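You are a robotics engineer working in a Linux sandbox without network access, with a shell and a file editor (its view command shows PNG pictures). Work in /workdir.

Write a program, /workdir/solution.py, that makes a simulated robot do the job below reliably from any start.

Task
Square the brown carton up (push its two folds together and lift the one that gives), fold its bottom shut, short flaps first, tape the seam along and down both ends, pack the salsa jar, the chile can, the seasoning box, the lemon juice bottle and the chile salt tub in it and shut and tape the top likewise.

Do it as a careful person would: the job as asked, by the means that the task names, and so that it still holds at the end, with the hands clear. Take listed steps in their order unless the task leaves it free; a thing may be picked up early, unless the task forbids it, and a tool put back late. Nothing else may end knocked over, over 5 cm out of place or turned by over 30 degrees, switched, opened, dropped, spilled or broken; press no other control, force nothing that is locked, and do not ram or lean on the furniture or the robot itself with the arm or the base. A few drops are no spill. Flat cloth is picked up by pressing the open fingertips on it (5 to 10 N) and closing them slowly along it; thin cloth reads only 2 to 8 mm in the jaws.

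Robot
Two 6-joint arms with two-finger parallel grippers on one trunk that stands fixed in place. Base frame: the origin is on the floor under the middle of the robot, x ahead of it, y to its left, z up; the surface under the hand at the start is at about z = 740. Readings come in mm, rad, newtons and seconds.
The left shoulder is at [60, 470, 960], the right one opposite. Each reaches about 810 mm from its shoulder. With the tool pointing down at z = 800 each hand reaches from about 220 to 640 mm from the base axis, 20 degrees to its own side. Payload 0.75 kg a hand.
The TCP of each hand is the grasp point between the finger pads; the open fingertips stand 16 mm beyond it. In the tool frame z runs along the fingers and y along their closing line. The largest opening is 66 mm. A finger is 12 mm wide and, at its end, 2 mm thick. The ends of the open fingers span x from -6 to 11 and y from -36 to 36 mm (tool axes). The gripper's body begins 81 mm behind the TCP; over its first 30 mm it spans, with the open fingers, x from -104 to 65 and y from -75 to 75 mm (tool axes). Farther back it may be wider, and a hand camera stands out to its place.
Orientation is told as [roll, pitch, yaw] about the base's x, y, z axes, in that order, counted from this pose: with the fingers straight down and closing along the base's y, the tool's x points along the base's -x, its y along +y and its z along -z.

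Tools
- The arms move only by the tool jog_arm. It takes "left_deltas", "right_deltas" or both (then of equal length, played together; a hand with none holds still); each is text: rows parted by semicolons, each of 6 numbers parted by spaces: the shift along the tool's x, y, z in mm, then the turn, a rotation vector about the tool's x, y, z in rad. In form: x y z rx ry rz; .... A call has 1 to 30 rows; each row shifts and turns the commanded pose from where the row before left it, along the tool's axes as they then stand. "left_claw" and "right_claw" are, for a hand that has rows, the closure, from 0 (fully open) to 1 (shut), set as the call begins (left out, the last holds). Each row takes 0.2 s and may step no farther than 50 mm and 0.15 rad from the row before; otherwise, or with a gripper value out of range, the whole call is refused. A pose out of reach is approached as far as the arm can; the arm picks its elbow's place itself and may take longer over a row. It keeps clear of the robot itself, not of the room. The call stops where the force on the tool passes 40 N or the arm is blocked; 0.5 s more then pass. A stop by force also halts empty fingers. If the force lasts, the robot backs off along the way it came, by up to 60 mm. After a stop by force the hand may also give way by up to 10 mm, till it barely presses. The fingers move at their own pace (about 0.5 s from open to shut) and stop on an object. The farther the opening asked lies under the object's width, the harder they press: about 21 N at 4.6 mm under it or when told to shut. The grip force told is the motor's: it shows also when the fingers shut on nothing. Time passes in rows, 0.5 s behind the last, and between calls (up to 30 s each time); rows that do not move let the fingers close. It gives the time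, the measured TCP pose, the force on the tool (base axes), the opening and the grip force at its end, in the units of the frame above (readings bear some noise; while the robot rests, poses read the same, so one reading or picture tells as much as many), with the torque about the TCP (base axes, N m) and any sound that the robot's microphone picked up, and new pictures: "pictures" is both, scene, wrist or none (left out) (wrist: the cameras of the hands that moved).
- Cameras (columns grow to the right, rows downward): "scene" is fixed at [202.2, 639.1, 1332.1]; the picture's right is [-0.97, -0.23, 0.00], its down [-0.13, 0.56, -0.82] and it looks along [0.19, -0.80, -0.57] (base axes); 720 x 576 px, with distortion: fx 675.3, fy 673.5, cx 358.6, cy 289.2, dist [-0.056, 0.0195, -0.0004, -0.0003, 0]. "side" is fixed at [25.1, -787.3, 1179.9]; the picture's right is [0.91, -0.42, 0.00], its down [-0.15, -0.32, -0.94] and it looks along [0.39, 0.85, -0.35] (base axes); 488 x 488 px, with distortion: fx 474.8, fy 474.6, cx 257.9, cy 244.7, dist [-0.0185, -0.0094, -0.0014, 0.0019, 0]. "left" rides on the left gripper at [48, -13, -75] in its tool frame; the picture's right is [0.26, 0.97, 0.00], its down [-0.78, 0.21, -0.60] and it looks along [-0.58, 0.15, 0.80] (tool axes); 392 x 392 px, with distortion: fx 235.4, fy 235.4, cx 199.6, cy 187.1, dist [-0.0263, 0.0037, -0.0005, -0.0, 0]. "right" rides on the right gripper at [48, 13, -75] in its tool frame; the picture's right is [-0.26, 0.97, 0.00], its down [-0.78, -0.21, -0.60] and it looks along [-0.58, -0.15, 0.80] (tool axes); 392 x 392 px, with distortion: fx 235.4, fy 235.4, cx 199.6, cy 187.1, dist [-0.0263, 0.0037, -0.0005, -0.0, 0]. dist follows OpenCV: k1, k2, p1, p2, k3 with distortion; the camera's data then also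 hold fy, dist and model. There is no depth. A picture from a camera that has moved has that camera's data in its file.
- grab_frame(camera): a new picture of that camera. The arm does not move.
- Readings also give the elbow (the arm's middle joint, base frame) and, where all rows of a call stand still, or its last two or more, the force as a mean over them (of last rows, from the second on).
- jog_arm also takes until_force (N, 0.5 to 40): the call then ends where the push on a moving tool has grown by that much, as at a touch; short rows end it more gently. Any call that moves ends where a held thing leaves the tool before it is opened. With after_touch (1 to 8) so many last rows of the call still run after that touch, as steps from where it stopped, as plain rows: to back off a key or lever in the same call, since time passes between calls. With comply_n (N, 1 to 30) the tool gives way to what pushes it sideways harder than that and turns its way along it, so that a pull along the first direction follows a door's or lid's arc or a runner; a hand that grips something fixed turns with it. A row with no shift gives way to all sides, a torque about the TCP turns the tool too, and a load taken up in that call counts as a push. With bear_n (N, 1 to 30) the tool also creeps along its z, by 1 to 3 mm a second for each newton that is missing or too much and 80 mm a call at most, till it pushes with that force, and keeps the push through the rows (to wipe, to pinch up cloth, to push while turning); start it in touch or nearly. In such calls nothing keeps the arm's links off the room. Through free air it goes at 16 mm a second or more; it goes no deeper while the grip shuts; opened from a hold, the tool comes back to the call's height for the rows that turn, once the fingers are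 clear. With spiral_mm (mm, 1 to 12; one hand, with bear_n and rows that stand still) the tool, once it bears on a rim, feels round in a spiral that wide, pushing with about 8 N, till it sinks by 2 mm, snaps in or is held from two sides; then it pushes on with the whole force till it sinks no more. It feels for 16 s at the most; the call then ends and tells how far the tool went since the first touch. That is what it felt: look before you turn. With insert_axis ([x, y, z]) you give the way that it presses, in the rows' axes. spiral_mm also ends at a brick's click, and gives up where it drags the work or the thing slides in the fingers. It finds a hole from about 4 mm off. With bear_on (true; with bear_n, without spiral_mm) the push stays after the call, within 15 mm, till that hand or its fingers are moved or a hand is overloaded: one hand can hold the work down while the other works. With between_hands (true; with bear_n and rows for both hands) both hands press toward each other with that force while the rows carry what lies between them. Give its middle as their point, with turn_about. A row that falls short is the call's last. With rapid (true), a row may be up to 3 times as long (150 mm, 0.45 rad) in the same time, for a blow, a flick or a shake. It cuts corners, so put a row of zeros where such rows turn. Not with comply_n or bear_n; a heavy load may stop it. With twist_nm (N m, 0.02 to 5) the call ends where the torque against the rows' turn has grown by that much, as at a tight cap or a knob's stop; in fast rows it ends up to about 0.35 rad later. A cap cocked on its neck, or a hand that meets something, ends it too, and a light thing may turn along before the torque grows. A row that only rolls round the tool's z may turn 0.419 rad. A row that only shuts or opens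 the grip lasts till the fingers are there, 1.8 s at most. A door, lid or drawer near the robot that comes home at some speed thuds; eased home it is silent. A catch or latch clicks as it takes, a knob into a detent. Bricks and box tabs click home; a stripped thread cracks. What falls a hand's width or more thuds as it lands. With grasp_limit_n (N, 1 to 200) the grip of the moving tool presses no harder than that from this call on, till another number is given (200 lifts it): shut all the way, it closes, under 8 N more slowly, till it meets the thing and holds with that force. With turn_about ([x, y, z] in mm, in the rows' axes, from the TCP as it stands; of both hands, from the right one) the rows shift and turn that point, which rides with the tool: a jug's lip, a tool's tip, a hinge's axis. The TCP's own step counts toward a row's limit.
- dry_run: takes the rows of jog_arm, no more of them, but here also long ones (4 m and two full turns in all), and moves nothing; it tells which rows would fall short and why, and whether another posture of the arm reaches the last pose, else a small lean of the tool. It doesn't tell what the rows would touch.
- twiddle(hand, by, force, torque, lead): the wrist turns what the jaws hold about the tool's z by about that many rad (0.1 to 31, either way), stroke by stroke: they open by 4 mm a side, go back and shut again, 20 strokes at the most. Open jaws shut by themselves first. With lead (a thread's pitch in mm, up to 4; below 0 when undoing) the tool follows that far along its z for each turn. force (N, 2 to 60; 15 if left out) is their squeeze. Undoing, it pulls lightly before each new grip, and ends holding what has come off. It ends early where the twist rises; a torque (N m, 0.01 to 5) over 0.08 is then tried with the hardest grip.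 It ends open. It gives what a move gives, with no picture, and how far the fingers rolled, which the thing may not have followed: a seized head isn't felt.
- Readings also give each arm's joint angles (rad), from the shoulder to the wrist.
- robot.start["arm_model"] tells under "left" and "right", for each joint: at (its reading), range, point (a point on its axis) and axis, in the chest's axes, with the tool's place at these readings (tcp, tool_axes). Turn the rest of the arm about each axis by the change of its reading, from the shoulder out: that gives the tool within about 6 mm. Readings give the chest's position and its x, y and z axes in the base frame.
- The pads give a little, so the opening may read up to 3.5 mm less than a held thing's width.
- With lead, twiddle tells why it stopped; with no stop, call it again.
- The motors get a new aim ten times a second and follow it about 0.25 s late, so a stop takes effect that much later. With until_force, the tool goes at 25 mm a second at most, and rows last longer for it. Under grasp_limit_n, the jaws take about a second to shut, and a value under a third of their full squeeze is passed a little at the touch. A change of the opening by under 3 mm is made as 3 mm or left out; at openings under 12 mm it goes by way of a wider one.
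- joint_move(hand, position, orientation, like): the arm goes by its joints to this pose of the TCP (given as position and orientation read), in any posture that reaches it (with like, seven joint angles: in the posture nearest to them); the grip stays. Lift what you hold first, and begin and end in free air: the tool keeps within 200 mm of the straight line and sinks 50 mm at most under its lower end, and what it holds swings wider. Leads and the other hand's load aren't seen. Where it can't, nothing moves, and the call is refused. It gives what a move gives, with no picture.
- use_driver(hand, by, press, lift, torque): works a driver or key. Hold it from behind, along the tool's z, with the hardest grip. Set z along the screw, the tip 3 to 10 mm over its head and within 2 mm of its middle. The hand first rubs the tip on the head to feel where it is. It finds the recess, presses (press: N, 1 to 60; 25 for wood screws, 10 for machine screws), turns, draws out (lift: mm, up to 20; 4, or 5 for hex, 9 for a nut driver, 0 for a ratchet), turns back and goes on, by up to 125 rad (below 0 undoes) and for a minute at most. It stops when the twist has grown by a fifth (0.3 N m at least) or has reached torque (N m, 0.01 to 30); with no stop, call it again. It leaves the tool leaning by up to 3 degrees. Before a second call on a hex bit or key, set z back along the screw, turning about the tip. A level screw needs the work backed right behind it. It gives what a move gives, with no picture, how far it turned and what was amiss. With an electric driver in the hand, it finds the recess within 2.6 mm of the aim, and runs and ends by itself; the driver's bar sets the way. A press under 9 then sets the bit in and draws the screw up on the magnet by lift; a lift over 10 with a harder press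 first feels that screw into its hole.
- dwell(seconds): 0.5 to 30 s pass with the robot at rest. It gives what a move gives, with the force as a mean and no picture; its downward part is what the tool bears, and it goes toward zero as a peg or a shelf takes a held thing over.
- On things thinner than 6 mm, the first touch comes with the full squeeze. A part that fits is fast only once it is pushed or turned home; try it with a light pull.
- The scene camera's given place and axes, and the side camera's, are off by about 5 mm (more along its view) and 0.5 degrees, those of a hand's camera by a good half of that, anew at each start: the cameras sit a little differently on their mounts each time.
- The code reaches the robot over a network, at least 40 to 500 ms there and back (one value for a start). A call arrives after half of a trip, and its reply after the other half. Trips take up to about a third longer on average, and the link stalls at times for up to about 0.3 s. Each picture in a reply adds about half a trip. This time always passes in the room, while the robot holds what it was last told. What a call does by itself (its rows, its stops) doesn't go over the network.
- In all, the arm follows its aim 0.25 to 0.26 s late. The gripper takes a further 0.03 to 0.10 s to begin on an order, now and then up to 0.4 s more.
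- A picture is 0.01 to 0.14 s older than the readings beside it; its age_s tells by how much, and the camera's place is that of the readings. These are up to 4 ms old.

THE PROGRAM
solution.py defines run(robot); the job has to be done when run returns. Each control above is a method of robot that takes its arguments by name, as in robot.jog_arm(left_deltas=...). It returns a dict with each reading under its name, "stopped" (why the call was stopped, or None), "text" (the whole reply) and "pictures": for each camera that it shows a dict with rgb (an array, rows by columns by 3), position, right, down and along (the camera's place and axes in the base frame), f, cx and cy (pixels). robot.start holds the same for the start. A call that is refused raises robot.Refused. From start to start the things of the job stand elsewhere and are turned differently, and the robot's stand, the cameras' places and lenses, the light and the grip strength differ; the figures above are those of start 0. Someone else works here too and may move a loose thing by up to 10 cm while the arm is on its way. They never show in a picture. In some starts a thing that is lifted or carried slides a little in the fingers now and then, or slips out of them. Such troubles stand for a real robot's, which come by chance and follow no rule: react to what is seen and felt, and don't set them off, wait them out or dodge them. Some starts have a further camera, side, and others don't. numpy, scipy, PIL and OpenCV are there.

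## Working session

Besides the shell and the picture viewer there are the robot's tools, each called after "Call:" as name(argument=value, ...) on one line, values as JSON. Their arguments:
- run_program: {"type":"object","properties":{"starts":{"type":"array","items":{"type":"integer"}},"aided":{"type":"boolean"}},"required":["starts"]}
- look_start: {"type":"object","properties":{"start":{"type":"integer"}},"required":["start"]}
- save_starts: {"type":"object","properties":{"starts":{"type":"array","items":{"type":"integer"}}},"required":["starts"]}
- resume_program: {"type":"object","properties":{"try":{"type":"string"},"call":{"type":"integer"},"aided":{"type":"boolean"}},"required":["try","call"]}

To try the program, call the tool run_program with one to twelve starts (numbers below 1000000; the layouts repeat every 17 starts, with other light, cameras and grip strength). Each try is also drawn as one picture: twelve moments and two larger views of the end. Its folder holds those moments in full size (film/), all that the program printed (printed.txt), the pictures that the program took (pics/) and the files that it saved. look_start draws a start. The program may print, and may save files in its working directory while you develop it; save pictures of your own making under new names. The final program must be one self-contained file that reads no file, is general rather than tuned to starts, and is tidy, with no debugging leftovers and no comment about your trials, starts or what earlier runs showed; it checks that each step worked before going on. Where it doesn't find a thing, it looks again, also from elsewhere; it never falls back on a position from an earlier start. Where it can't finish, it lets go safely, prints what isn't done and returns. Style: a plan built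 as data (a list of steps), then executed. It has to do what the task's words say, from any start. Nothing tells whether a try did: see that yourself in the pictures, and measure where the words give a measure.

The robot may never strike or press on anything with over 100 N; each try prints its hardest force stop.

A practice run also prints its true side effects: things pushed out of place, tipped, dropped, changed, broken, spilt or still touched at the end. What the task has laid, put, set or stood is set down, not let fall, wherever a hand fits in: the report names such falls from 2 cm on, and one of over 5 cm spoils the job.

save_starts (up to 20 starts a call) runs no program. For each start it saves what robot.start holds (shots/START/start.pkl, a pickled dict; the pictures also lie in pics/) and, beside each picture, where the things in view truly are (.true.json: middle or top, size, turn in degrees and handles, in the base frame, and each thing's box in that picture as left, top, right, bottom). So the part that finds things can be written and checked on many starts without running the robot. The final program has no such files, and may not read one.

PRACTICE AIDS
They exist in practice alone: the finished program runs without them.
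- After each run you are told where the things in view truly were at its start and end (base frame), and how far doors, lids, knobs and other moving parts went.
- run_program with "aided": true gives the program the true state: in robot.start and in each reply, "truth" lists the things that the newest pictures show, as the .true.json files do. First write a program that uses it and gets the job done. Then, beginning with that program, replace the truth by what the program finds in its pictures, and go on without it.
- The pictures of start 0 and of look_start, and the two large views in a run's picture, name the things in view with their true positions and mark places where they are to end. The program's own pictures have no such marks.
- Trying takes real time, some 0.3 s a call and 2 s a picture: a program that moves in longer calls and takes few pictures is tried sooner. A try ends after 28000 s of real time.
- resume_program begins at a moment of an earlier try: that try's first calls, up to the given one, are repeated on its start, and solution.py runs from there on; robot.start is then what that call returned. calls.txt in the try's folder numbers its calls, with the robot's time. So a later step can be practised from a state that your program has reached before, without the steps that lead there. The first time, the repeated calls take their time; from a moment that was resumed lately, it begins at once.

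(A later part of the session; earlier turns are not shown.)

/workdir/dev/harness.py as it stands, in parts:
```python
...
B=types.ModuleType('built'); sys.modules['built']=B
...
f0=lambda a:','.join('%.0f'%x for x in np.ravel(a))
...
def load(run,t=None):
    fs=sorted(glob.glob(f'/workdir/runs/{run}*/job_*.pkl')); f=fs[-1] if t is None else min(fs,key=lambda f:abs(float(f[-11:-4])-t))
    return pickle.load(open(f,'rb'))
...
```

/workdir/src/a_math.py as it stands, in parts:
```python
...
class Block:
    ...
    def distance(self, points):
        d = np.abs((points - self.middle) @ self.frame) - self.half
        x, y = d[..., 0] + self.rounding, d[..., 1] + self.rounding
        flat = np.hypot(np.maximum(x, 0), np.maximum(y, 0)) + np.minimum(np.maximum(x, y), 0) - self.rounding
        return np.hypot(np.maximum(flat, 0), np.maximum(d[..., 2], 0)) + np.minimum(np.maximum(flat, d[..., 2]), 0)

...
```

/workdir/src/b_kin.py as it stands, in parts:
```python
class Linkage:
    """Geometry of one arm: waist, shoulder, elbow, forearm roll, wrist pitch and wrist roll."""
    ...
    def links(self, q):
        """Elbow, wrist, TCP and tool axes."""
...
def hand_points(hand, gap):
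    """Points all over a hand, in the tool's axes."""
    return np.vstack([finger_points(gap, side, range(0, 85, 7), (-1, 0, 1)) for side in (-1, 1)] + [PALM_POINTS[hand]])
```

```bash
cd /workdir && cat src/h_job.py src/f_rig.py
```

```text
class Job:
    """What is known of the things on the table, and the rig that works on them."""

    def __init__(self, robot):
        self.rig = Rig(robot)
        self.arms = self.rig.arms
        self.carton, self.gun, self.groceries = None, tape_gun(), {thing.name: thing for thing in groceries()}
        self.pictures, self.site, self.gun_home, self.taped_end = [], None, None, 0

    def views(self, pictures):
        return [(picture, self.rig.calibration.camera(picture)) for picture in pictures]

    def look(self, station):
        """Pictures by the hands of a station."""
        self.rig.travel(station, claw={hand: 66 for hand in station})
        return [self.rig.picture(hand) for hand in station]

    def rest(self, *hands):
        self.rig.travel({hand: rest_pose(hand) for hand in hands or HANDS})

    def note(self, thing):
        self.rig.things[thing.name] = thing.blocks()

    def believe(self, carton):
        self.carton = carton
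        self.rig.things['carton'] = carton.blocks()

    def accept(self, fit):
        """Believe a fit of the carton if it is good; tells whether it is."""
        good = fit.score() > 0.42 and fit.counts.sum() > 60
        if good:
            self.believe(fit.carton)
        return good

    def viewpoint(self, hand, at, distance=290.0, azimuths=(60, 90, 120), elevations=(55, 68), sides=range(0, 360, 45)):
        """A pose near the present one from which a hand's camera sees a point; azimuths count toward its side.

        The sides tell where on the hand the camera is; at 180 the picture stands upright.
        """
        rig, found = self.rig, []
        for azimuth, elevation, side in itertools.product(azimuths, elevations, sides):
            pose = view_pose(hand, at + distance * mix(heading(-SIDE[hand] * azimuth), UP, elevation), at, heading(side - SIDE[hand] * azimuth))
            if rig.posture(hand, pose, 0.15) is not None:
                found.append((rig.effort(hand, pose), pose))
        for _, pose in sorted(found, key=lambda one: one[0]):
            if rig.workable(hand, [pose], but=()) > 30:
                return pose
        raise Trouble(f'the {hand} hand cannot get a view')

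    def locate(self, pictures, angles, reach, guess=None):
        """The fit of the carton to pictures; `angles` gives the range of each angle that is not known."""
        views, carton = self.views(pictures), guess or self.carton
        if reach > 40:
            carton = search(views, carton, reach, 56, 8.0)[0]
        for attempt in range(2):
            if attempt == 0 and reach:
                carton = search(views, carton, min(reach, 24), 10, 4.0)[0]
            for name, (low, high) in angles.items():
                carton = scan(views, carton, name, np.arange(low, high + 1, 3.0 if name == 'walls' else 4.0))
            fit = Fit(self.rig.calibration, pictures, carton, {'x': 10, 'y': 10, 'yaw': 4, **dict.fromkeys(angles, 6)}).refine()
            carton = fit.carton
            if not angles:
                break
        return fit

    def observe(self, angles=None, hands=HANDS, reach=24, distances=(290, 350), **where):
        """Look at the carton with the hands' cameras and bring what is believed of it up to date."""
        angles, pictures = angles or {}, []
        for distance, reach in zip(distances, (reach, 130)):
            pictures += self.look({hand: self.viewpoint(hand, self.carton.middle, distance, **where) for hand in hands})
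            pictures += [self.rig.picture(camera) for camera in self.rig.fixed_cameras if reach > 40]
            fit = self.locate(pictures, angles, reach)
            if self.accept(fit):
                return fit
        raise Trouble('the carton is not where it should be')

    def floor_under(self, place):
        """The height of what a thing would rest on at a place."""
        along, up, across = np.abs((level(place) + self.carton.middle[2] * UP - self.carton.middle) @ self.carton.frame)
        if place[0] < LEDGE.middle[0] + LEDGE.half[0] + 8:
            return LEDGE_Z
        if self.carton.angles['walls'] < 20 and along < 175 and up < 120:
            return TABLE_Z + 10
        return FLOOR_Z if self.carton.frame[2, 1] > 0.5 and along < LONG / 2 and across < SHORT / 2 else TABLE_Z

    def likeliest(self, shapes, pictures, floors, taken, enough):
        """Of the shapes that a thing may have, the one that fits some pictures best, or None."""
        found = [(shape.score * shape.shown ** 0.7, shape, shape.foot, shape.yaw) for shape in shapes for floor in floors
                 if shape.find(self.views(pictures), floor, taken=taken, enough=enough)
                 and abs(self.floor_under(shape.foot) - floor) < 20]
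        if not found:
            return None
        _, shape, shape.foot, shape.yaw = max(found, key=lambda one: one[0])
        return shape

    def sights(self, at, *azimuths, elevations=(55, 68)):
        """Pictures of a place by the nearer hand, one from each of some sides that it can get to."""
        hand, pictures = 'left' if at[1] > -20 else 'right', []
        self.rest(OTHER[hand])
        for azimuth in azimuths:
            with contextlib.suppress(Trouble):
                pictures += self.look({hand: self.viewpoint(hand, at, 290, (azimuth - 30, azimuth, azimuth + 30), elevations)})
        return pictures

    def seek(self, shapes, near=None):
        """Look for a thing from ever more places, and then closely; returns which of some shapes it has."""
        name = shapes[0].name
        taken = [block for other in [self.gun, *self.groceries.values()] if other.name != name
                 for block in self.rig.things.get(other.name, [])]
        spots = [(430, 200), (560, 200), (280, 280), (100, 260), (430, -150), (560, -150), (300, -330), (100, -260), self.carton.middle[:2]]
        for at in ([] if near is None else [near]) + [np.array([*spot, self.floor_under([*spot, 0])]) for spot in spots]:
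            pictures = self.sights(at, 90) + [self.rig.picture(camera) for camera in self.rig.fixed_cameras]
            shape = self.likeliest(shapes, pictures, (TABLE_Z, LEDGE_Z), taken, 0.25)
            if shape:
                foot, floor = shape.foot, self.floor_under(shape.foot)
                inside = floor == FLOOR_Z
                pictures = self.sights(foot + 30 * UP, 40, 140, elevations=(72, 82) if inside else (50, 62))
                shape = self.likeliest(shapes, pictures, [floor], taken, 0.3 if inside else 0.4)
                if shape:
                    for other in shapes:
                        self.rig.things.pop(other.name, None)
                    self.note(shape)
                    return shape
                taken.append(Block(foot, (20, 20, 50)))
        raise Trouble(f'the {name} was not found')


def mirrored(hand, place, at, side):
    """A view that is given for the left hand, for either hand."""
    flip = np.array([1, -SIDE[hand], 1])
    return view_pose(hand, place * flip, np.array([*at, TABLE_Z]) * flip, heading(side) * flip)


def balance_colours(job):
    """Take each camera's colour cast from how it shows the flat carton."""
    points = job.carton.middle + Block((0, 0, 0), (150, 100, 5)).skin(20) @ job.carton.frame.T
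    for camera, cast in job.rig.casts.items():
        tones = [np.empty((0, 3))]
        for picture, pose in job.views(picture for picture in job.pictures if picture.camera == camera):
            pixels, depth = picture.project(points, pose)
            tones.append(picture.sample(picture.tones, pixels[None])[0][picture.shows(pixels, depth)])
        if len(np.vstack(tones)) > 60:
            cast[:] = np.clip(np.median(np.vstack(tones), axis=0)[1:] - [0.24, 0.38], -0.08, 0.08)


def find_flat_carton(job, pictures):
    """The best fit of the flat carton to pictures whose cameras may be some degrees off."""
    guesses = [search([view], flat_carton((350, -60), -90), (130, 200), 48, 8.0) for view in job.views(pictures)]
    guesses.sort(key=lambda guess: -sum(score for other, score in guesses + [guess] if norm(other.middle - guess[0].middle) < 45))
    fits = []
    for guess, _ in guesses[:3]:
        fits.append(Fit(job.rig.calibration, job.pictures, guess, {'x': 25, 'y': 25, 'yaw': 5}).from_afar())
        if fits[-1].score() > 0.5:
            break
    return max(fits, key=Fit.score)


def survey(job):
    """Look over the table, find the flat carton, and learn from its edges what the readings are off by."""
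    rig = job.rig
    rig.things['unknown'] = [Block((450, 0, TABLE_Z), (300, 500, 90)), Block((700, 0, 900), (90, 500, 200))]
    for hand in HANDS:
        rig.anchor(hand)
    job.pictures = job.look({hand: mirrored(hand, (330, 300, 1040), (540, 170), 0) for hand in HANDS})
    over = job.look({hand: mirrored(hand, (250, 170, 1090), (420, 40), 0) for hand in HANDS})
    over += job.look({hand: mirrored(hand, (230, 360, 1070), (370, at), 0) for hand, at in (('left', 200), ('right', 290))})
    fixed = [rig.picture(camera) for camera in rig.fixed_cameras]
    job.pictures += over + fixed
    fit = find_flat_carton(job, over[:2] + fixed)
    require(fit.score() > 0.35, 'the flat carton was not found')
    middle = fit.carton.middle
    for hand in HANDS[::-1]:
        flip = np.array([1, -SIDE[hand], 1])
        for place, side in (((30, 90, 170), 45), ((-90, 90, 170), 0), ((-90, 100, 160), 135), ((30, 90, 160), 225), ((-90, 260, 240), 270)):
            pose = view_pose(hand, middle + place * flip, middle, heading(side) * flip)
            if (rig.workable(hand, [pose], but=(), room=0.12) or 0) > 20:
                job.pictures += job.look({hand: pose})
    fit = Fit(rig.calibration, job.pictures, fit.carton, {'x': 25, 'y': 25, 'yaw': 5}).from_afar()
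    require(fit.score() > 0.45, 'the edges of the flat carton do not fit')
    fit.keep()
    job.believe(fit.carton)
    balance_colours(job)


def find_things(job):
    """Find the tape gun and the groceries."""
    views, taken = job.views(job.pictures), []
    for thing in [job.gun, *job.groceries.values()]:
        if not thing.find(views[:8] if thing is job.gun else views, taken=taken):
            job.seek([thing])
        job.note(thing)
        taken += thing.blocks()
    behind = max(thing.foot[0] for thing in job.groceries.values())
    job.rig.things['unknown'] = [Block((behind + 150, 0, 960), (70, 500, 130)), Block((behind + 130, 0, 800), (70, 500, 60))]
    roll = job.gun.blocks()[1].middle
    job.site = np.array([302.0, np.clip(roll[1] + 410, 95, 140), TABLE_Z])
    job.gun_home, job.pictures = (job.gun.foot, job.gun.yaw), []
class Arm:
    """One arm: where it truly is, and what it must be told to get somewhere in spite of sag and friction."""
    STIFFNESS = np.array([100.0, 240.0, 300.0, 70.0, 125.0, 30.0])

    def __init__(self, hand, linkage, calibration, start):
        self.hand, self.linkage, self.calibration = hand, linkage, calibration
        self.lag = np.array([[0, 2.3], [-15, 10], [-7, 8], [0, 4], [0, 4], [0, 3.5]]) / 1000
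        self.doubt = np.tile(np.diag([6e-3, 2e-3]) ** 2, (6, 1, 1))
        self.way, self.push, self.adrift = np.zeros(6), np.zeros(3), False
        self.carry([])
        self.note(start)
        self.aim, self.told = self.read, self.read + self.lag[:, 0]

    def note(self, reply):
        self.read = np.array(reply[f'{self.hand}_joint angles'])[Linkage.JOINTS]
        self.gap, self.grip = reply[f'{self.hand}_finger_gap'], reply[f'{self.hand}_gripper_force']
        self.force = np.array(reply.get(f'{self.hand}_mean force', reply[f'{self.hand}_wrist_force']))

    def carry(self, blocks, point=(0.0, 0.0, 0.0)):
        """Note what the hand holds, as blocks in the tool's axes, and the point that it presses with."""
        self.cargo, self.load, self.point = blocks, [block.skin(15) for block in blocks], np.array(point)

    @property
    def joints(self):
        return self.read + self.calibration.zero(self.hand)

    @property
    def goal(self):
        """The true joint angles that the arm was last sent to."""
        return self.aim + self.calibration.zero(self.hand)

    @property
    def pose(self):
        return self.linkage.pose(self.joints)

    @property
    def target(self):
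        return self.linkage.pose(self.goal)

    def tip(self, side=0.0):
        place, frame = self.pose
        return place + frame @ [0.0, side, 16.0]

    def row(self, q, push, limit):
        """The row that sends the arm to true joint angles, where it presses with a force."""
        aim = q - self.calibration.zero(self.hand)
        self.way = np.clip(self.way + (aim - self.aim) / 0.0015, -1, 1)
        told = aim + self.lag[:, 0] + self.lag[:, 1] * self.way
        if push.any():
            told = told + self.linkage.jacobian(q, self.point).T @ push / 1000 / self.STIFFNESS
        before = self.linkage.pose(self.told)
        for share in (1.0, 0.9, 0.8, 0.6, 0.4, 0.2):
            reached = self.told + share * (told - self.told)
            after = self.linkage.pose(reached)
            row = np.r_[(after[0] - before[0]) @ before[1], turn_of(before[1].T @ after[1])]
            if norm(row[:3]) < 49.5 * limit and norm(row[3:]) < 0.149 * limit:
                break
        self.aim, self.told, self.push = aim, reached, push
        return ' '.join(f'{value:.5f}' for value in row)

    def learn(self):
        """Improve sag and friction from where the arm came to rest in free air."""
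        for j in range(6):
            use = np.array([1.0, self.way[j]])
            self.doubt[j] += np.diag([3e-3, 2e-4]) ** 2
            gain = self.doubt[j] @ use / (use @ self.doubt[j] @ use + 1e-3 ** 2)
            self.lag[j] += gain * (self.told[j] - self.read[j] - use @ self.lag[j])
            self.doubt[j] -= np.outer(gain, use @ self.doubt[j])
        self.lag[:, 1] = np.clip(self.lag[:, 1], 0.001, 0.016)

    def halt(self):
        """After a stop the robot takes the arm's place for its aim."""
        self.aim, self.told, self.push = self.read, self.read, np.zeros(3)
        self.doubt[:, 0, 0] += 6e-3 ** 2

    def blocks(self, q=None, laden=True):
        """The arm, the hand and what it holds as blocks."""
        elbow, wrist, place, frame = self.linkage.links(self.joints if q is None else q)
        parts = PALM[self.hand] + [Block((0, side * (self.gap / 2 + 12), -27), (18, 12, 43)) for side in (-1, 1)]
        limbs = [Block((a + b) / 2, (38, 38, norm(b - a) / 2 + 20), axes(b - a, x=UP + 0.01 * AHEAD), 25)
                 for a, b in ((self.linkage.shoulder, elbow), (elbow, wrist))]
        return limbs + [part.moved(place, frame) for part in parts + self.cargo * laden]

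    def points(self, q, gap):
        """Points all over the hand and on what it carries."""
        place, frame = self.linkage.pose(q)
        return place + np.vstack([hand_points(self.hand, gap)] + self.load) @ frame.T


class Rig:
    """Both arms and the cameras. Poses are true ones, in the base frame; a station maps hands to poses."""

    def __init__(self, robot):
        self.robot = robot
        linkages = {hand: Linkage(hand, robot.start) for hand in HANDS}
        self.calibration = Calibration(linkages)
        self.arms = {hand: Arm(hand, linkages[hand], self.calibration, robot.start) for hand in HANDS}
        self.fixed_cameras = [camera for camera in ('scene', 'side') if camera in robot.start['pictures']]
        self.things = {'ledge': [LEDGE], 'table': [Block((400, 0, TABLE_Z - 50), (900, 900, 50))]}
        self.casts = {camera: np.zeros(2) for camera in Calibration.SLOTS}

    def note(self, reply):
        for arm in self.arms.values():
            arm.note(reply)
        return reply

    def picture(self, camera):
        """A new picture, with what the arms cover marked."""
        reply = self.robot.grab_frame(camera=camera)
        own = self.arms.get(camera)
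        picture = Picture(camera, reply['pictures'][camera], own.read if own else None, self.casts[camera])
        pose = self.calibration.camera(picture)
        for arm in self.arms.values():
            if arm is own:
                place, frame = arm.pose
                for side in (-1, 1):
                    picture.hide(place + finger_points(arm.gap, side) @ frame.T, pose, 8)
            else:
                for block in arm.blocks(laden=False):
                    picture.hide(block.corners(), pose, 4)
        return picture

    def play(self, paths, claw=None, push=None, **options):
        """Run the arms through lists of true joint angles. Tells why they were stopped, if they were."""
        count = max(len(path) for path in paths.values())
        before = {hand: self.arms[hand].push for hand in paths}
        for first in range(0, count, 30):
            call = dict(options)
            for hand, path in paths.items():
                last = np.array((push or {}).get(hand, np.zeros(3)), float)
                call[f'{hand}_deltas'] = '; '.join(
                    self.arms[hand].row(path[min(k, len(path) - 1)], last + (before[hand] - last) * max(1 - (k + 1) / min(count, 4), 0),
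                                        3 if options.get('rapid') else 1) for k in range(first, min(first + 30, count)))
                if hand in (claw or {}):
                    call[f'{hand}_claw'] = float(np.clip(1 - claw[hand] / 66, 0, 1))
            reply = self.note(self.robot.jog_arm(**call))
            stopped = reply['stopped']
            if stopped:
                for hand in paths:
                    self.arms[hand].halt()
                require('until_force' in options, f'the arm was stopped: {stopped}')
                return stopped
            for hand, short in re.findall(r'(left|right) hand out of reach.*?short by ([\d.]+) mm', reply['text']):
                self.arms[hand].adrift = True
                require(float(short) < 12, f'the {hand} hand fell short of a pose')
        return None

    def anchor(self, hand):
        """Rows only ever shift the robot's aim; this move by the joints sets it, so that it is known."""
        arm = self.arms[hand]
        told = arm.aim + arm.lag[:, 0] + arm.lag[:, 1] * arm.way
        place, frame = arm.linkage.pose(told)
        angles = Rotation.from_matrix(frame @ TOOL_AT_REST).as_euler('xyz')
        self.note(self.robot.joint_move(hand=hand, position=place.tolist(), orientation=angles.tolist(),
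                                        like=np.insert(told, 2, 0.0).tolist()))
        arm.told, arm.adrift = told, False

    def joint_path(self, hand, poses, q=None):
        """The joint angles along poses, or None if the arm cannot follow them."""
        linkage, path = self.arms[hand].linkage, [self.arms[hand].goal if q is None else q]
        for pose in poses:
            q = linkage.nearest(pose, path[-1])
            if q is None or linkage.room(q - self.calibration.zero(hand)) < 0.02 or np.abs(q - path[-1]).max() > 0.6:
                return None
            path.append(q)
        return path[1:]

    def go(self, *stations, step=30.0, swing=0.1, **options):
        """Move in straight lines through stations. `claw` maps hands to openings, `push` to forces."""
        poses = {hand: [self.arms[hand].target] for hand in stations[0]}
        for station in stations:
            count = max(len(line(poses[hand][-1], station[hand], step, swing)) for hand in poses)
            for hand, way in poses.items():
                way += line(way[-1], station[hand], count=count)
        paths = {hand: self.joint_path(hand, way[1:]) for hand, way in poses.items()}
        require(all(paths.values()), 'a pose is out of reach')
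        return self.play(paths, **options)

    def shift(self, shifts, **options):
        return self.go({hand: raised(self.arms[hand].target, by) for hand, by in shifts.items()}, **options)

    def claw(self, openings, rows=1, **options):
        paths = {hand: [self.arms[hand].goal] * rows for hand in openings}
        return self.play(paths, claw=openings, push={hand: self.arms[hand].push for hand in openings}, **options)

    def settle(self, *hands, within=1.8, tries=2):
        """In free air, correct what sag and friction have left."""
        for attempt in range(tries + 1):
            astray = []
            for hand in hands:
                arm = self.arms[hand]
                arm.learn()
                if norm(arm.pose[0] - arm.target[0]) > within and attempt < tries:
                    missing = arm.aim - arm.read
                    arm.way = np.where(np.abs(missing) > 0.0012, np.sign(missing), arm.way)
                    astray.append(hand)
            hands = astray
            if not hands:
                return
            self.play({hand: [self.arms[hand].goal] for hand in hands})

    def clearance(self, hand, path, gap, blocks):
        """The least distance between a hand and some blocks along a path."""
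        points = np.vstack([self.arms[hand].points(q, gap) for q in path])
        low, high = points.min(0), points.max(0)
        least = 100.0
        for block in blocks:
            extent = np.abs(block.frame) @ block.half + least
            if (block.middle - extent < high).all() and (block.middle + extent > low).all():
                near = points[(np.abs(points - block.middle) < extent).all(1)]
                least = min(least, block.distance(near).min()) if len(near) else least
        return least

    def obstacles(self, *but):
        return [block for name, blocks in self.things.items() if name not in but for block in blocks]

    def posture(self, hand, pose, room=0.08):
        """True joint angles for a pose with some room to the limits, or None."""
        linkage = self.arms[hand].linkage
        q = linkage.posture(pose)
        return q if q is not None and linkage.room(q - self.calibration.zero(hand)) > room else None

    def workable(self, hand, poses, gap=66.0, but=None, room=0.08):
        """How well a hand can run through poses: its least clearance (mm, up to 100), or None if it cannot."""
        q = self.posture(hand, poses[0], room)
        way = [step for a, b in zip(poses, poses[1:]) for step in line(a, b, 25, 0.12)]
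        path = None if q is None else self.joint_path(hand, poses[:1] + way, q)
        if path is None or min(self.arms[hand].linkage.room(q - self.calibration.zero(hand)) for q in path) < room:
            return None
        return 100.0 if but is None else self.clearance(hand, path, gap, self.obstacles(*but))

    def effort(self, hand, pose, start=None):
        """About how many seconds a hand takes to get to a pose."""
        q = self.arms[hand].linkage.posture(pose)
        return float(np.abs((q - (self.arms[hand].goal if start is None else start)) * [2, 2, 2, 1, 1, 1]).max())

    def sweep(self, hand, postures, pace):
        """Joint angles that run evenly from posture to posture."""
        linkage, path = self.arms[hand].linkage, []
        for a, b in zip(postures, postures[1:]):
            poses = [linkage.pose(a + (b - a) * k / 6) for k in range(7)]
            need = max(max(norm(q[0] - p[0]) / 34, norm(turn_of(p[1].T @ q[1])) / 0.115) for p, q in zip(poses, poses[1:]))
            count = int(np.ceil(max(6 * need, np.abs(b - a).max() / 0.13, 0.1) / pace))
            path += [a + (b - a) * k / count for k in range(1, count + 1)]
        return path

    def route(self, hand, pose, gap, pace, blocks):
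        """A free way to a pose: the direct one if that is clear, else one that first rises."""
        arm = self.arms[hand]
        first, last = arm.goal, self.posture(hand, pose, 0.03)
        require(last is not None, 'a pose is out of reach')
        ends = self.clearance(hand, [first, last], gap, blocks)
        margin = min(20.0, 0.7 * ends - 1, ends - 4)
        home = self.posture(hand, rest_pose(hand))
        rises = [[q for q in (self.posture(hand, raised(end, by)) for by in (50, 110, 180)) if q is not None] for end in (arm.target, pose)]
        ups = [[[]] + [[q] for q in rise] + [rise] for rise in rises]
        plans = [[first] + a + middle + b[::-1] + [last] for a in ups[0] for b in ups[1] for middle in ([], [home])]
        best = (-np.inf, None)
        for plan in sorted(plans, key=lambda qs: sum(np.abs((b - a) * [3, 3, 3, 1, 1, 1]).max() + 0.1 for a, b in zip(qs, qs[1:]))):
            best = max(best, (self.clearance(hand, self.sweep(hand, plan, 1.0), gap, blocks), plan), key=lambda one: one[0])
            if best[0] >= margin:
                break
        require(best[0] >= min(margin, 7), f'no free way for the {hand} hand')
        return self.sweep(hand, best[1], pace)

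    def travel(self, station, claw=None, pace=1.9, within=None):
        """Move through free air to a station, round whatever is known to be in the way."""
        gaps = {hand: max(self.arms[hand].gap, (claw or {}).get(hand, 0)) for hand in station}
        others = {hand: [] if OTHER[hand] in station else self.arms[OTHER[hand]].blocks() for hand in station}
        paths = {hand: self.route(hand, pose, gaps[hand], pace, self.obstacles() + others[hand]) for hand, pose in station.items()}
        if len(paths) == 2:
            pairs = [[paths[hand][min(k, len(paths[hand]) - 1)] for hand in HANDS] for k in range(max(map(len, paths.values())))]
            apart = [self.clearance('left', [a], gaps['left'], self.arms['right'].blocks(b)) for a, b in pairs]
            if min(apart) < min(30, apart[0] - 2, apart[-1] - 2):
                outer = max(HANDS, key=lambda hand: -SIDE[hand] * self.arms[hand].pose[0][1])
                self.travel({outer: rest_pose(outer)}, None, pace)
                for hand in (OTHER[outer], outer):
                    self.travel({hand: station[hand]}, claw, pace, within)
                return
        rest = int(pace > 1)
        self.play({hand: path + path[-1:] * rest for hand, path in paths.items()}, claw, **({'rapid': True} if rest else {}))
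        for hand in station:
            if self.arms[hand].adrift:
                self.anchor(hand)
        self.settle(*station, within=within or 0, tries=2 if within else 0)


def rest_pose(hand):
    """Where a hand waits, clear of the work."""
    return np.array([270.0, -SIDE[hand] * 330.0, 1060.0]), axes(-UP, x=-AHEAD)


def view_pose(hand, place, at, side):
    """The tool's pose at a place whose camera, on the given side of the hand, sees a point clear of the fingers."""
    seat, sight = np.array([48.0, 13.0 * SIDE[hand], -75.0]), axes([-0.31, -0.08 * SIDE[hand], 0.95], x=AHEAD)
    place, frame = np.array(place, float), np.zeros((3, 3))
    for _ in range(3):
        frame = axes(at - place - frame @ seat, x=side) @ sight.T
    return place, frame
```

```bash
cd /workdir && cat src/a_math.py src/b_kin.py; ls runs/118_start10 | head -30; head -50 runs/118_start10/calls.txt
```

```text
import contextlib
import itertools
import re

import cv2
import numpy as np
from scipy.optimize import minimize
from scipy.spatial.transform import Rotation

UP = np.array([0.0, 0.0, 1.0])
AHEAD = np.array([1.0, 0.0, 0.0])
HANDS = ('left', 'right')
SIDE = {'left': -1, 'right': 1}
OTHER = {'left': 'right', 'right': 'left'}
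TOOL_AT_REST = np.diag([-1.0, 1.0, -1.0])


class Trouble(Exception):
    """A step did not work."""


def rad(degrees):
    return np.radians(degrees)


def unit(v):
    v = np.asarray(v, float)
    return v / np.linalg.norm(v)


def norm(v):
    return float(np.linalg.norm(v))


def cross(a, b):
    return np.array([a[1] * b[2] - a[2] * b[1], a[2] * b[0] - a[0] * b[2], a[0] * b[1] - a[1] * b[0]])


def turn(vector):
    """Rotation matrix of a rotation vector."""
    return cv2.Rodrigues(np.asarray(vector, float))[0]


def turn_of(matrix):
    """Rotation vector of a rotation matrix."""
    return Rotation.from_matrix(matrix).as_rotvec()


def about(axis, angle):
    """Rotation matrix about the x, y or z axis (0, 1, 2)."""
    c, s = np.cos(angle), np.sin(angle)
    i, j = (axis + 1) % 3, (axis + 2) % 3
    m = np.eye(3)
    m[i, i], m[i, j], m[j, i], m[j, j] = c, -s, s, c
    return m


def heading(degrees):
    return np.array([np.cos(rad(degrees)), np.sin(rad(degrees)), 0.0])


def mix(a, b, degrees):
    """The direction that lies so many degrees from a toward b."""
    return np.cos(rad(degrees)) * np.asarray(a) + np.sin(rad(degrees)) * np.asarray(b)


def wrap(degrees, period=360):
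    return (degrees + period / 2) % period - period / 2


def axes(z, x=None, y=None):
    """Axes with this z, and with x or y as near to the given one as can be."""
    z = unit(z)
    if x is None:
        x = cross(y, z)
    x = unit(x - z * np.dot(x, z))
    return np.column_stack([x, cross(z, x), z])


def line(a, b, step=30.0, swing=0.1, count=None):
    """Poses from a (left out) to b, evenly spaced."""
    w = turn_of(a[1].T @ b[1])
    count = count or max(1, int(np.ceil(max(norm(b[0] - a[0]) / step, norm(w) / swing))))
    return [(a[0] + (b[0] - a[0]) * k / count, a[1] @ turn(w * k / count)) for k in range(1, count + 1)]


def shifted(pose, change):
    """A pose moved along and turned about its own axes."""
    return pose[0] + pose[1] @ change[:3], pose[1] @ turn(change[3:])


def raised(pose, by):
    return pose[0] + np.asarray(by) * (UP if np.isscalar(by) else 1), pose[1]


def backed(pose, by):
    """A tool's pose drawn back along its fingers."""
    return pose[0] - by * pose[1][:, 2], pose[1]


def tip_at(point, frame, side=0.0):
    """The tool's pose that brings the fingertips, or the tip that lies so far along the tool's y, to a point."""
    return point - frame @ [0.0, side, 16.0], frame


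def level(v):
    return np.array([v[0], v[1], 0.0])


def bearing(v):
    return float(np.degrees(np.arctan2(v[1], v[0])))


def ramp(values, zero, one):
    return np.clip((values - zero) / (one - zero), 0, 1)


def require(condition, trouble):
    if not condition:
        raise Trouble(trouble)


class Block:
    """A box whose upright edges may be rounded, up to a cylinder."""

    def __init__(self, middle, half, frame=np.eye(3), rounding=0.0):
        self.middle, self.half = np.array(middle, float), np.array(half, float)
        self.frame, self.rounding = frame, rounding

    def distance(self, points):
        d = np.abs((points - self.middle) @ self.frame) - self.half
        x, y = d[..., 0] + self.rounding, d[..., 1] + self.rounding
        flat = np.hypot(np.maximum(x, 0), np.maximum(y, 0)) + np.minimum(np.maximum(x, y), 0) - self.rounding
        return np.hypot(np.maximum(flat, 0), np.maximum(d[..., 2], 0)) + np.minimum(np.maximum(flat, d[..., 2]), 0)

    def moved(self, place, frame):
        return Block(place + frame @ self.middle, self.half, frame @ self.frame, self.rounding)

    def corners(self):
        return self.middle + (np.array(list(itertools.product((-1, 1), repeat=3))) * self.half) @ self.frame.T

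    def skin(self, spacing):
        """Points all over the box's faces."""
        grid = np.array(list(itertools.product(*[np.linspace(-1, 1, int(2 * h / spacing) + 2) for h in self.half])))
        return self.middle + (grid[np.abs(grid).max(1) == 1] * self.half) @ self.frame.T


TABLE_Z, LEDGE_Z = 740.0, 833.0
LEDGE = Block((-135, 0, 808), (300, 600, 25))
class Linkage:
    """Geometry of one arm: waist, shoulder, elbow, forearm roll, wrist pitch and wrist roll."""
    UPPER = np.array([59.55, 0.0, 300.0])
    FORE = 300.0
    HAND = 199.8
    FLANGE = np.array([[0.0, 0.0, 1.0], [0.0, 1.0, 0.0], [-1.0, 0.0, 0.0]])
    JOINTS = [0, 1, 3, 4, 5, 6]

    def __init__(self, hand, start):
        model = start['arm_model'][hand]
        self.side = SIDE[hand]
        self.shoulder = np.array(model['point'][1]) + np.round(start['chest position'])
        self.limits = np.array(model['range'])[self.JOINTS]

    def links(self, q):
        """Elbow, wrist, TCP and tool axes."""
        upper = about(2, self.side * q[0]) @ about(1, q[1])
        elbow = self.shoulder + upper @ self.UPPER
        fore = upper @ about(1, q[2] - np.pi / 2)
        wrist = elbow + fore[:, 0] * self.FORE
        tool = fore @ about(0, self.side * q[3]) @ about(1, q[4]) @ about(0, self.side * q[5]) @ self.FLANGE
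        return elbow, wrist, wrist + tool[:, 2] * self.HAND, tool

    def pose(self, q):
        return self.links(q)[2:]

    def postures(self, pose):
        """The joint angles that give a pose, whatever the limits: none, or one for each way of the wrist."""
        w = pose[0] - self.HAND * pose[1][:, 2] - self.shoulder
        span, upper = norm(w), norm(self.UPPER)
        if not 120 < span < upper + self.FORE - 0.5:
            return []
        slope = np.arctan2(np.hypot(w[0], w[1]), w[2])
        first = slope - np.arccos((upper ** 2 + span ** 2 - self.FORE ** 2) / (2 * upper * span))
        second = slope + np.arccos((self.FORE ** 2 + span ** 2 - upper ** 2) / (2 * self.FORE * span))
        waist, lift = np.arctan2(w[1], w[0]), first - np.arctan2(self.UPPER[0], self.UPPER[2])
        m = (about(2, waist) @ about(1, second - np.pi / 2)).T @ pose[1] @ self.FLANGE.T
        return [np.array([self.side * waist, lift, second - lift, self.side * np.arctan2(s * m[1, 0], -s * m[2, 0]),
                          s * np.arccos(np.clip(m[0, 0], -1, 1)), self.side * np.arctan2(s * m[0, 1], s * m[0, 2])])
                for s in (1, -1)]

    def nearest(self, pose, q):
        """The joint angles for a pose that lie nearest to q, or None."""
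        found = [q + wrap(other - q, 2 * np.pi) for other in self.postures(pose)]
        return min(found, key=lambda other: np.abs(other - q).sum()) if found else None

    def room(self, q):
        """How far (rad) a posture is from the limits, the stretched elbow and the straight wrist."""
        return min((q - self.limits[:, 0]).min(), (self.limits[:, 1] - q).min(), abs(q[4]), q[2] - 0.2)

    def posture(self, pose):
        """The joint angles for a pose with the wrist bent the usual way, or None."""
        found = self.postures(pose)
        return found[0] if found else None

    def jacobian(self, q, point):
        """How a point given in the tool's axes moves with each joint (mm per rad)."""
        places = [place + frame @ point for place, frame in map(self.pose, [q, *(q + np.eye(6) * 1e-5)])]
        return (np.array(places[1:]) - places[0]).T / 1e-5


def finger_points(gap, side, backs=(0, 60, 85), across=(-1, 1)):
    """Points that span one finger, in the tool's axes."""
    return np.array([(x * min(6 + 0.38 * back, 28), side * (gap / 2 + y), 16 - back) for back in backs for x in across
                     for y in (0.1 * min(back, 60), 2 + 0.42 * min(back, 60))])


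PALM = {hand: [Block((0, 0, -80.5), (22, 75, 11.5)), Block((54.5, 13 * SIDE[hand], -77.5), (10.5, 10, 11.5)),
               Block((-67, 0, -109), (45, 33, 20)), Block((0, 0, -161), (35, 32, 69))] for hand in HANDS}
PALM_POINTS = {hand: np.vstack([block.skin(16) for block in PALM[hand]]) for hand in HANDS}


def hand_points(hand, gap):
    """Points all over a hand, in the tool's axes."""
    return np.vstack([finger_points(gap, side, range(0, 85, 7), (-1, 0, 1)) for side in (-1, 1)] + [PALM_POINTS[hand]])
calls.txt
film
film.png
job_00142.3.npy
job_00142.3.pkl
log.pkl
pics
printed.txt
seen_00142.3.pkl
solution.py
1 0.8 s joint_move
2 1.6 s joint_move
3 5.4 s jog_arm
4 5.5 s grab_frame
5 5.7 s grab_frame
6 7.1 s jog_arm
7 7.2 s grab_frame
8 7.4 s grab_frame
9 9.1 s jog_arm
10 9.2 s grab_frame
11 9.3 s grab_frame
12 9.5 s grab_frame
13 9.6 s grab_frame
14 14.8 s jog_arm
15 14.9 s grab_frame
16 16.9 s jog_arm
17 17.0 s grab_frame
18 20.1 s jog_arm
19 20.2 s grab_frame
20 22.9 s jog_arm
21 23.0 s grab_frame
22 25.0 s jog_arm
23 25.2 s grab_frame
24 26.1 s jog_arm
25 28.7 s jog_arm
26 29.9 s joint_move
27 30.7 s joint_move
28 34.3 s jog_arm
29 35.1 s joint_move
30 35.9 s joint_move
31 36.7 s joint_move
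32 40.6 s jog_arm
33 40.7 s grab_frame
34 40.8 s grab_frame
35 42.3 s jog_arm
36 42.4 s grab_frame
37 42.5 s grab_frame
38 44.2 s jog_arm
39 44.3 s grab_frame
40 44.5 s grab_frame
41 44.6 s grab_frame
42 44.8 s grab_frame
43 49.8 s jog_arm
44 49.9 s grab_frame
45 52.0 s jog_arm
46 52.1 s grab_frame
47 55.3 s jog_arm
48 55.4 s grab_frame
49 58.0 s jog_arm
50 58.1 s grab_frame
```

```bash
cd /workdir && cat > /tmp/a.py <<'E'
import sys; sys.path.insert(0,'/workdir/dev')
from harness import *
job,k,T=load('118_start10')
L=pickle.load(open('runs/118_start10/log.pkl','rb'))
arm=job.arms['right']
for n,k,r in L:
    if n=='jog_arm' and (24<r['time_s']<29 or 59<r['time_s']<61 or 96<r['time_s']<99):
        q=np.array(r['right_joint angles'])[B.Linkage.JOINTS]
        e,w,p,F=arm.linkage.links(q)
        P=p+B.hand_points('right',66)@F.T
        d=np.hypot(*(P-arm.linkage.shoulder)[:,:2].T); i=d.argmin()
        np.set_printoptions(precision=2)
        print(r['time_s'],q,'e',f0(e),'w',f0(w),'p',f0(p),'z',F[:,2],'x',F[:,0],'near',f0(P[i]),d[i].round(), 'ledge',B.LEDGE.distance(P).min())
E
timeout 100 python3 /tmp/a.py; grep -h "meet the robot" runs/*/printed.txt | sort | uniq -c | sort -rn | head -20
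```

```text
25.0 [-0.46 -0.87  2.85  1.06  1.56  0.68] e -111,-384,1199 w 136,-508,1081 p 181,-336,989 z [ 0.23  0.86 -0.46] x [-0.3   0.51  0.81] near 99,-475,1089 39.0 ledge 94.1783010420113
26.1 [-0.46 -0.87  2.85  1.06  1.56  0.68] e -111,-384,1199 w 136,-508,1080 p 181,-336,989 z [ 0.23  0.86 -0.46] x [-0.3   0.51  0.81] near 99,-475,1089 39.0 ledge 93.89510972310143
28.7 [ 0.63 -0.22  2.12  0.03  1.25  0.63] e 53,-475,1266 w 283,-308,1169 p 278,-303,969 z [-0.02  0.02 -1.  ] x [-1.    0.01  0.02] near 257,-379,1037 217.0 ledge 160.24326423205912
60.2 [-0.45 -0.86  2.84  1.06  1.55  0.68] e -110,-388,1201 w 138,-508,1081 p 181,-335,989 z [ 0.22  0.86 -0.46] x [-0.31  0.51  0.81] near 101,-475,1090 41.0 ledge 94.14925076262598
96.7 [-0.45 -0.86  2.84  1.05  1.55  0.69] e -109,-388,1201 w 138,-508,1081 p 182,-336,989 z [ 0.22  0.86 -0.46] x [-0.3   0.51  0.81] near 102,-476,1090 42.0 ledge 94.48361936922812
98.2 [-0.63 -0.82  2.77  0.97  1.71  0.61] e -85,-365,1208 w 140,-528,1096 p 181,-357,1002 z [ 0.2   0.86 -0.47] x [-0.31  0.51  0.8 ] near 99,-445,1000 46.0 ledge 108.94012024327243
      1    98.2 right hand out of reach, approached as far as the arm can: row 3 (row 3: the arm would meet the robot's body; short by 12.0 mm and 0.017 rad)
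      1    966.2 right hand out of reach, approached as far as the arm can: row 1 (row 1: the arm would meet the robot's body; short by 24.0 mm and 0.052 rad)
      1    961.1 right hand out of reach, approached as far as the arm can: row 13 (row 13: the arm would meet the robot's body; short by 58.0 mm and 0.122 rad)
      1    96.7 right hand out of reach, approached as far as the arm can: row 7 (row 7: the arm would meet the robot's body; short by 5.0 mm and 0.017 rad)
      1    927.9 right hand out of reach, approached as far as the arm can: row 1 (row 1: the arm would meet the robot's body; short by 5.0 mm and 0.017 rad)
      1    927.0 right hand out of reach, approached as far as the arm can: row 1 (row 1: the arm would meet the robot's body; short by 14.0 mm and 0.087 rad)
      1    926.2 right hand out of reach, approached as far as the arm can: row 12 (row 12: the arm would meet the robot's body; short by 26.0 mm and 0.087 rad)
      1    913.8 right hand out of reach, approached as far as the arm can: row 1 (row 1: the arm would meet the robot's body; short by 19.0 mm and 0.017 rad)
      1    912.9 right hand out of reach, approached as far as the arm can: row 1 (row 1: the arm would meet the robot's body; short by 4.0 mm and 0.017 rad)
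      1    912.1 right hand out of reach, approached as far as the arm can: row 2 (row 2: the arm would meet the robot's body; short by 19.0 mm and 0.122 rad)
      1    911.0 right hand out of reach, approached as far as the arm can: row 14 (row 14: the arm would meet the robot's body; short by 26.0 mm and 0.0 rad)
      1    896.3 right hand out of reach, approached as far as the arm can: row 1 (row 1: the arm would meet the robot's body; short by 6.0 mm and 0.017 rad)
      1    895.4 right hand out of reach, approached as far as the arm can: row 4 (row 4: the arm would meet the robot's body; short by 12.0 mm and 0.017 rad)
      1    855.9 left hand out of reach, approached as far as the arm can: row 1 (row 1: the arm would meet the robot's body; short by 19.0 mm and 0.035 rad)
      1    855.0 left hand out of reach, approached as far as the arm can: row 1 (row 1: the arm would meet the robot's body; short by 6.0 mm and 0.035 rad)
      1    854.2 left hand out of reach, approached as far as the arm can: row 3 (row 3: the arm would meet the robot's body; short by 6.0 mm and 0.0 rad)
      1    839.0 left hand out of reach, approached as far as the arm can: row 1 (row 1: the arm would meet the robot's body; short by 18.0 mm and 0.017 rad)
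      1    838.2 left hand out of reach, approached as far as the arm can: row 1 (row 1: the arm would meet the robot's body; short by 4.0 mm and 0.0 rad)
      1    837.1 left hand out of reach, approached as far as the arm can: row 2 (row 2: the arm would meet the robot's body; short by 4.0 mm and 0.0 rad)
      1    836.0 left hand out of reach, approached as far as the arm can: row 17 (row 17: the arm would meet the robot's body; short by 9.0 mm and 0.017 rad)
```

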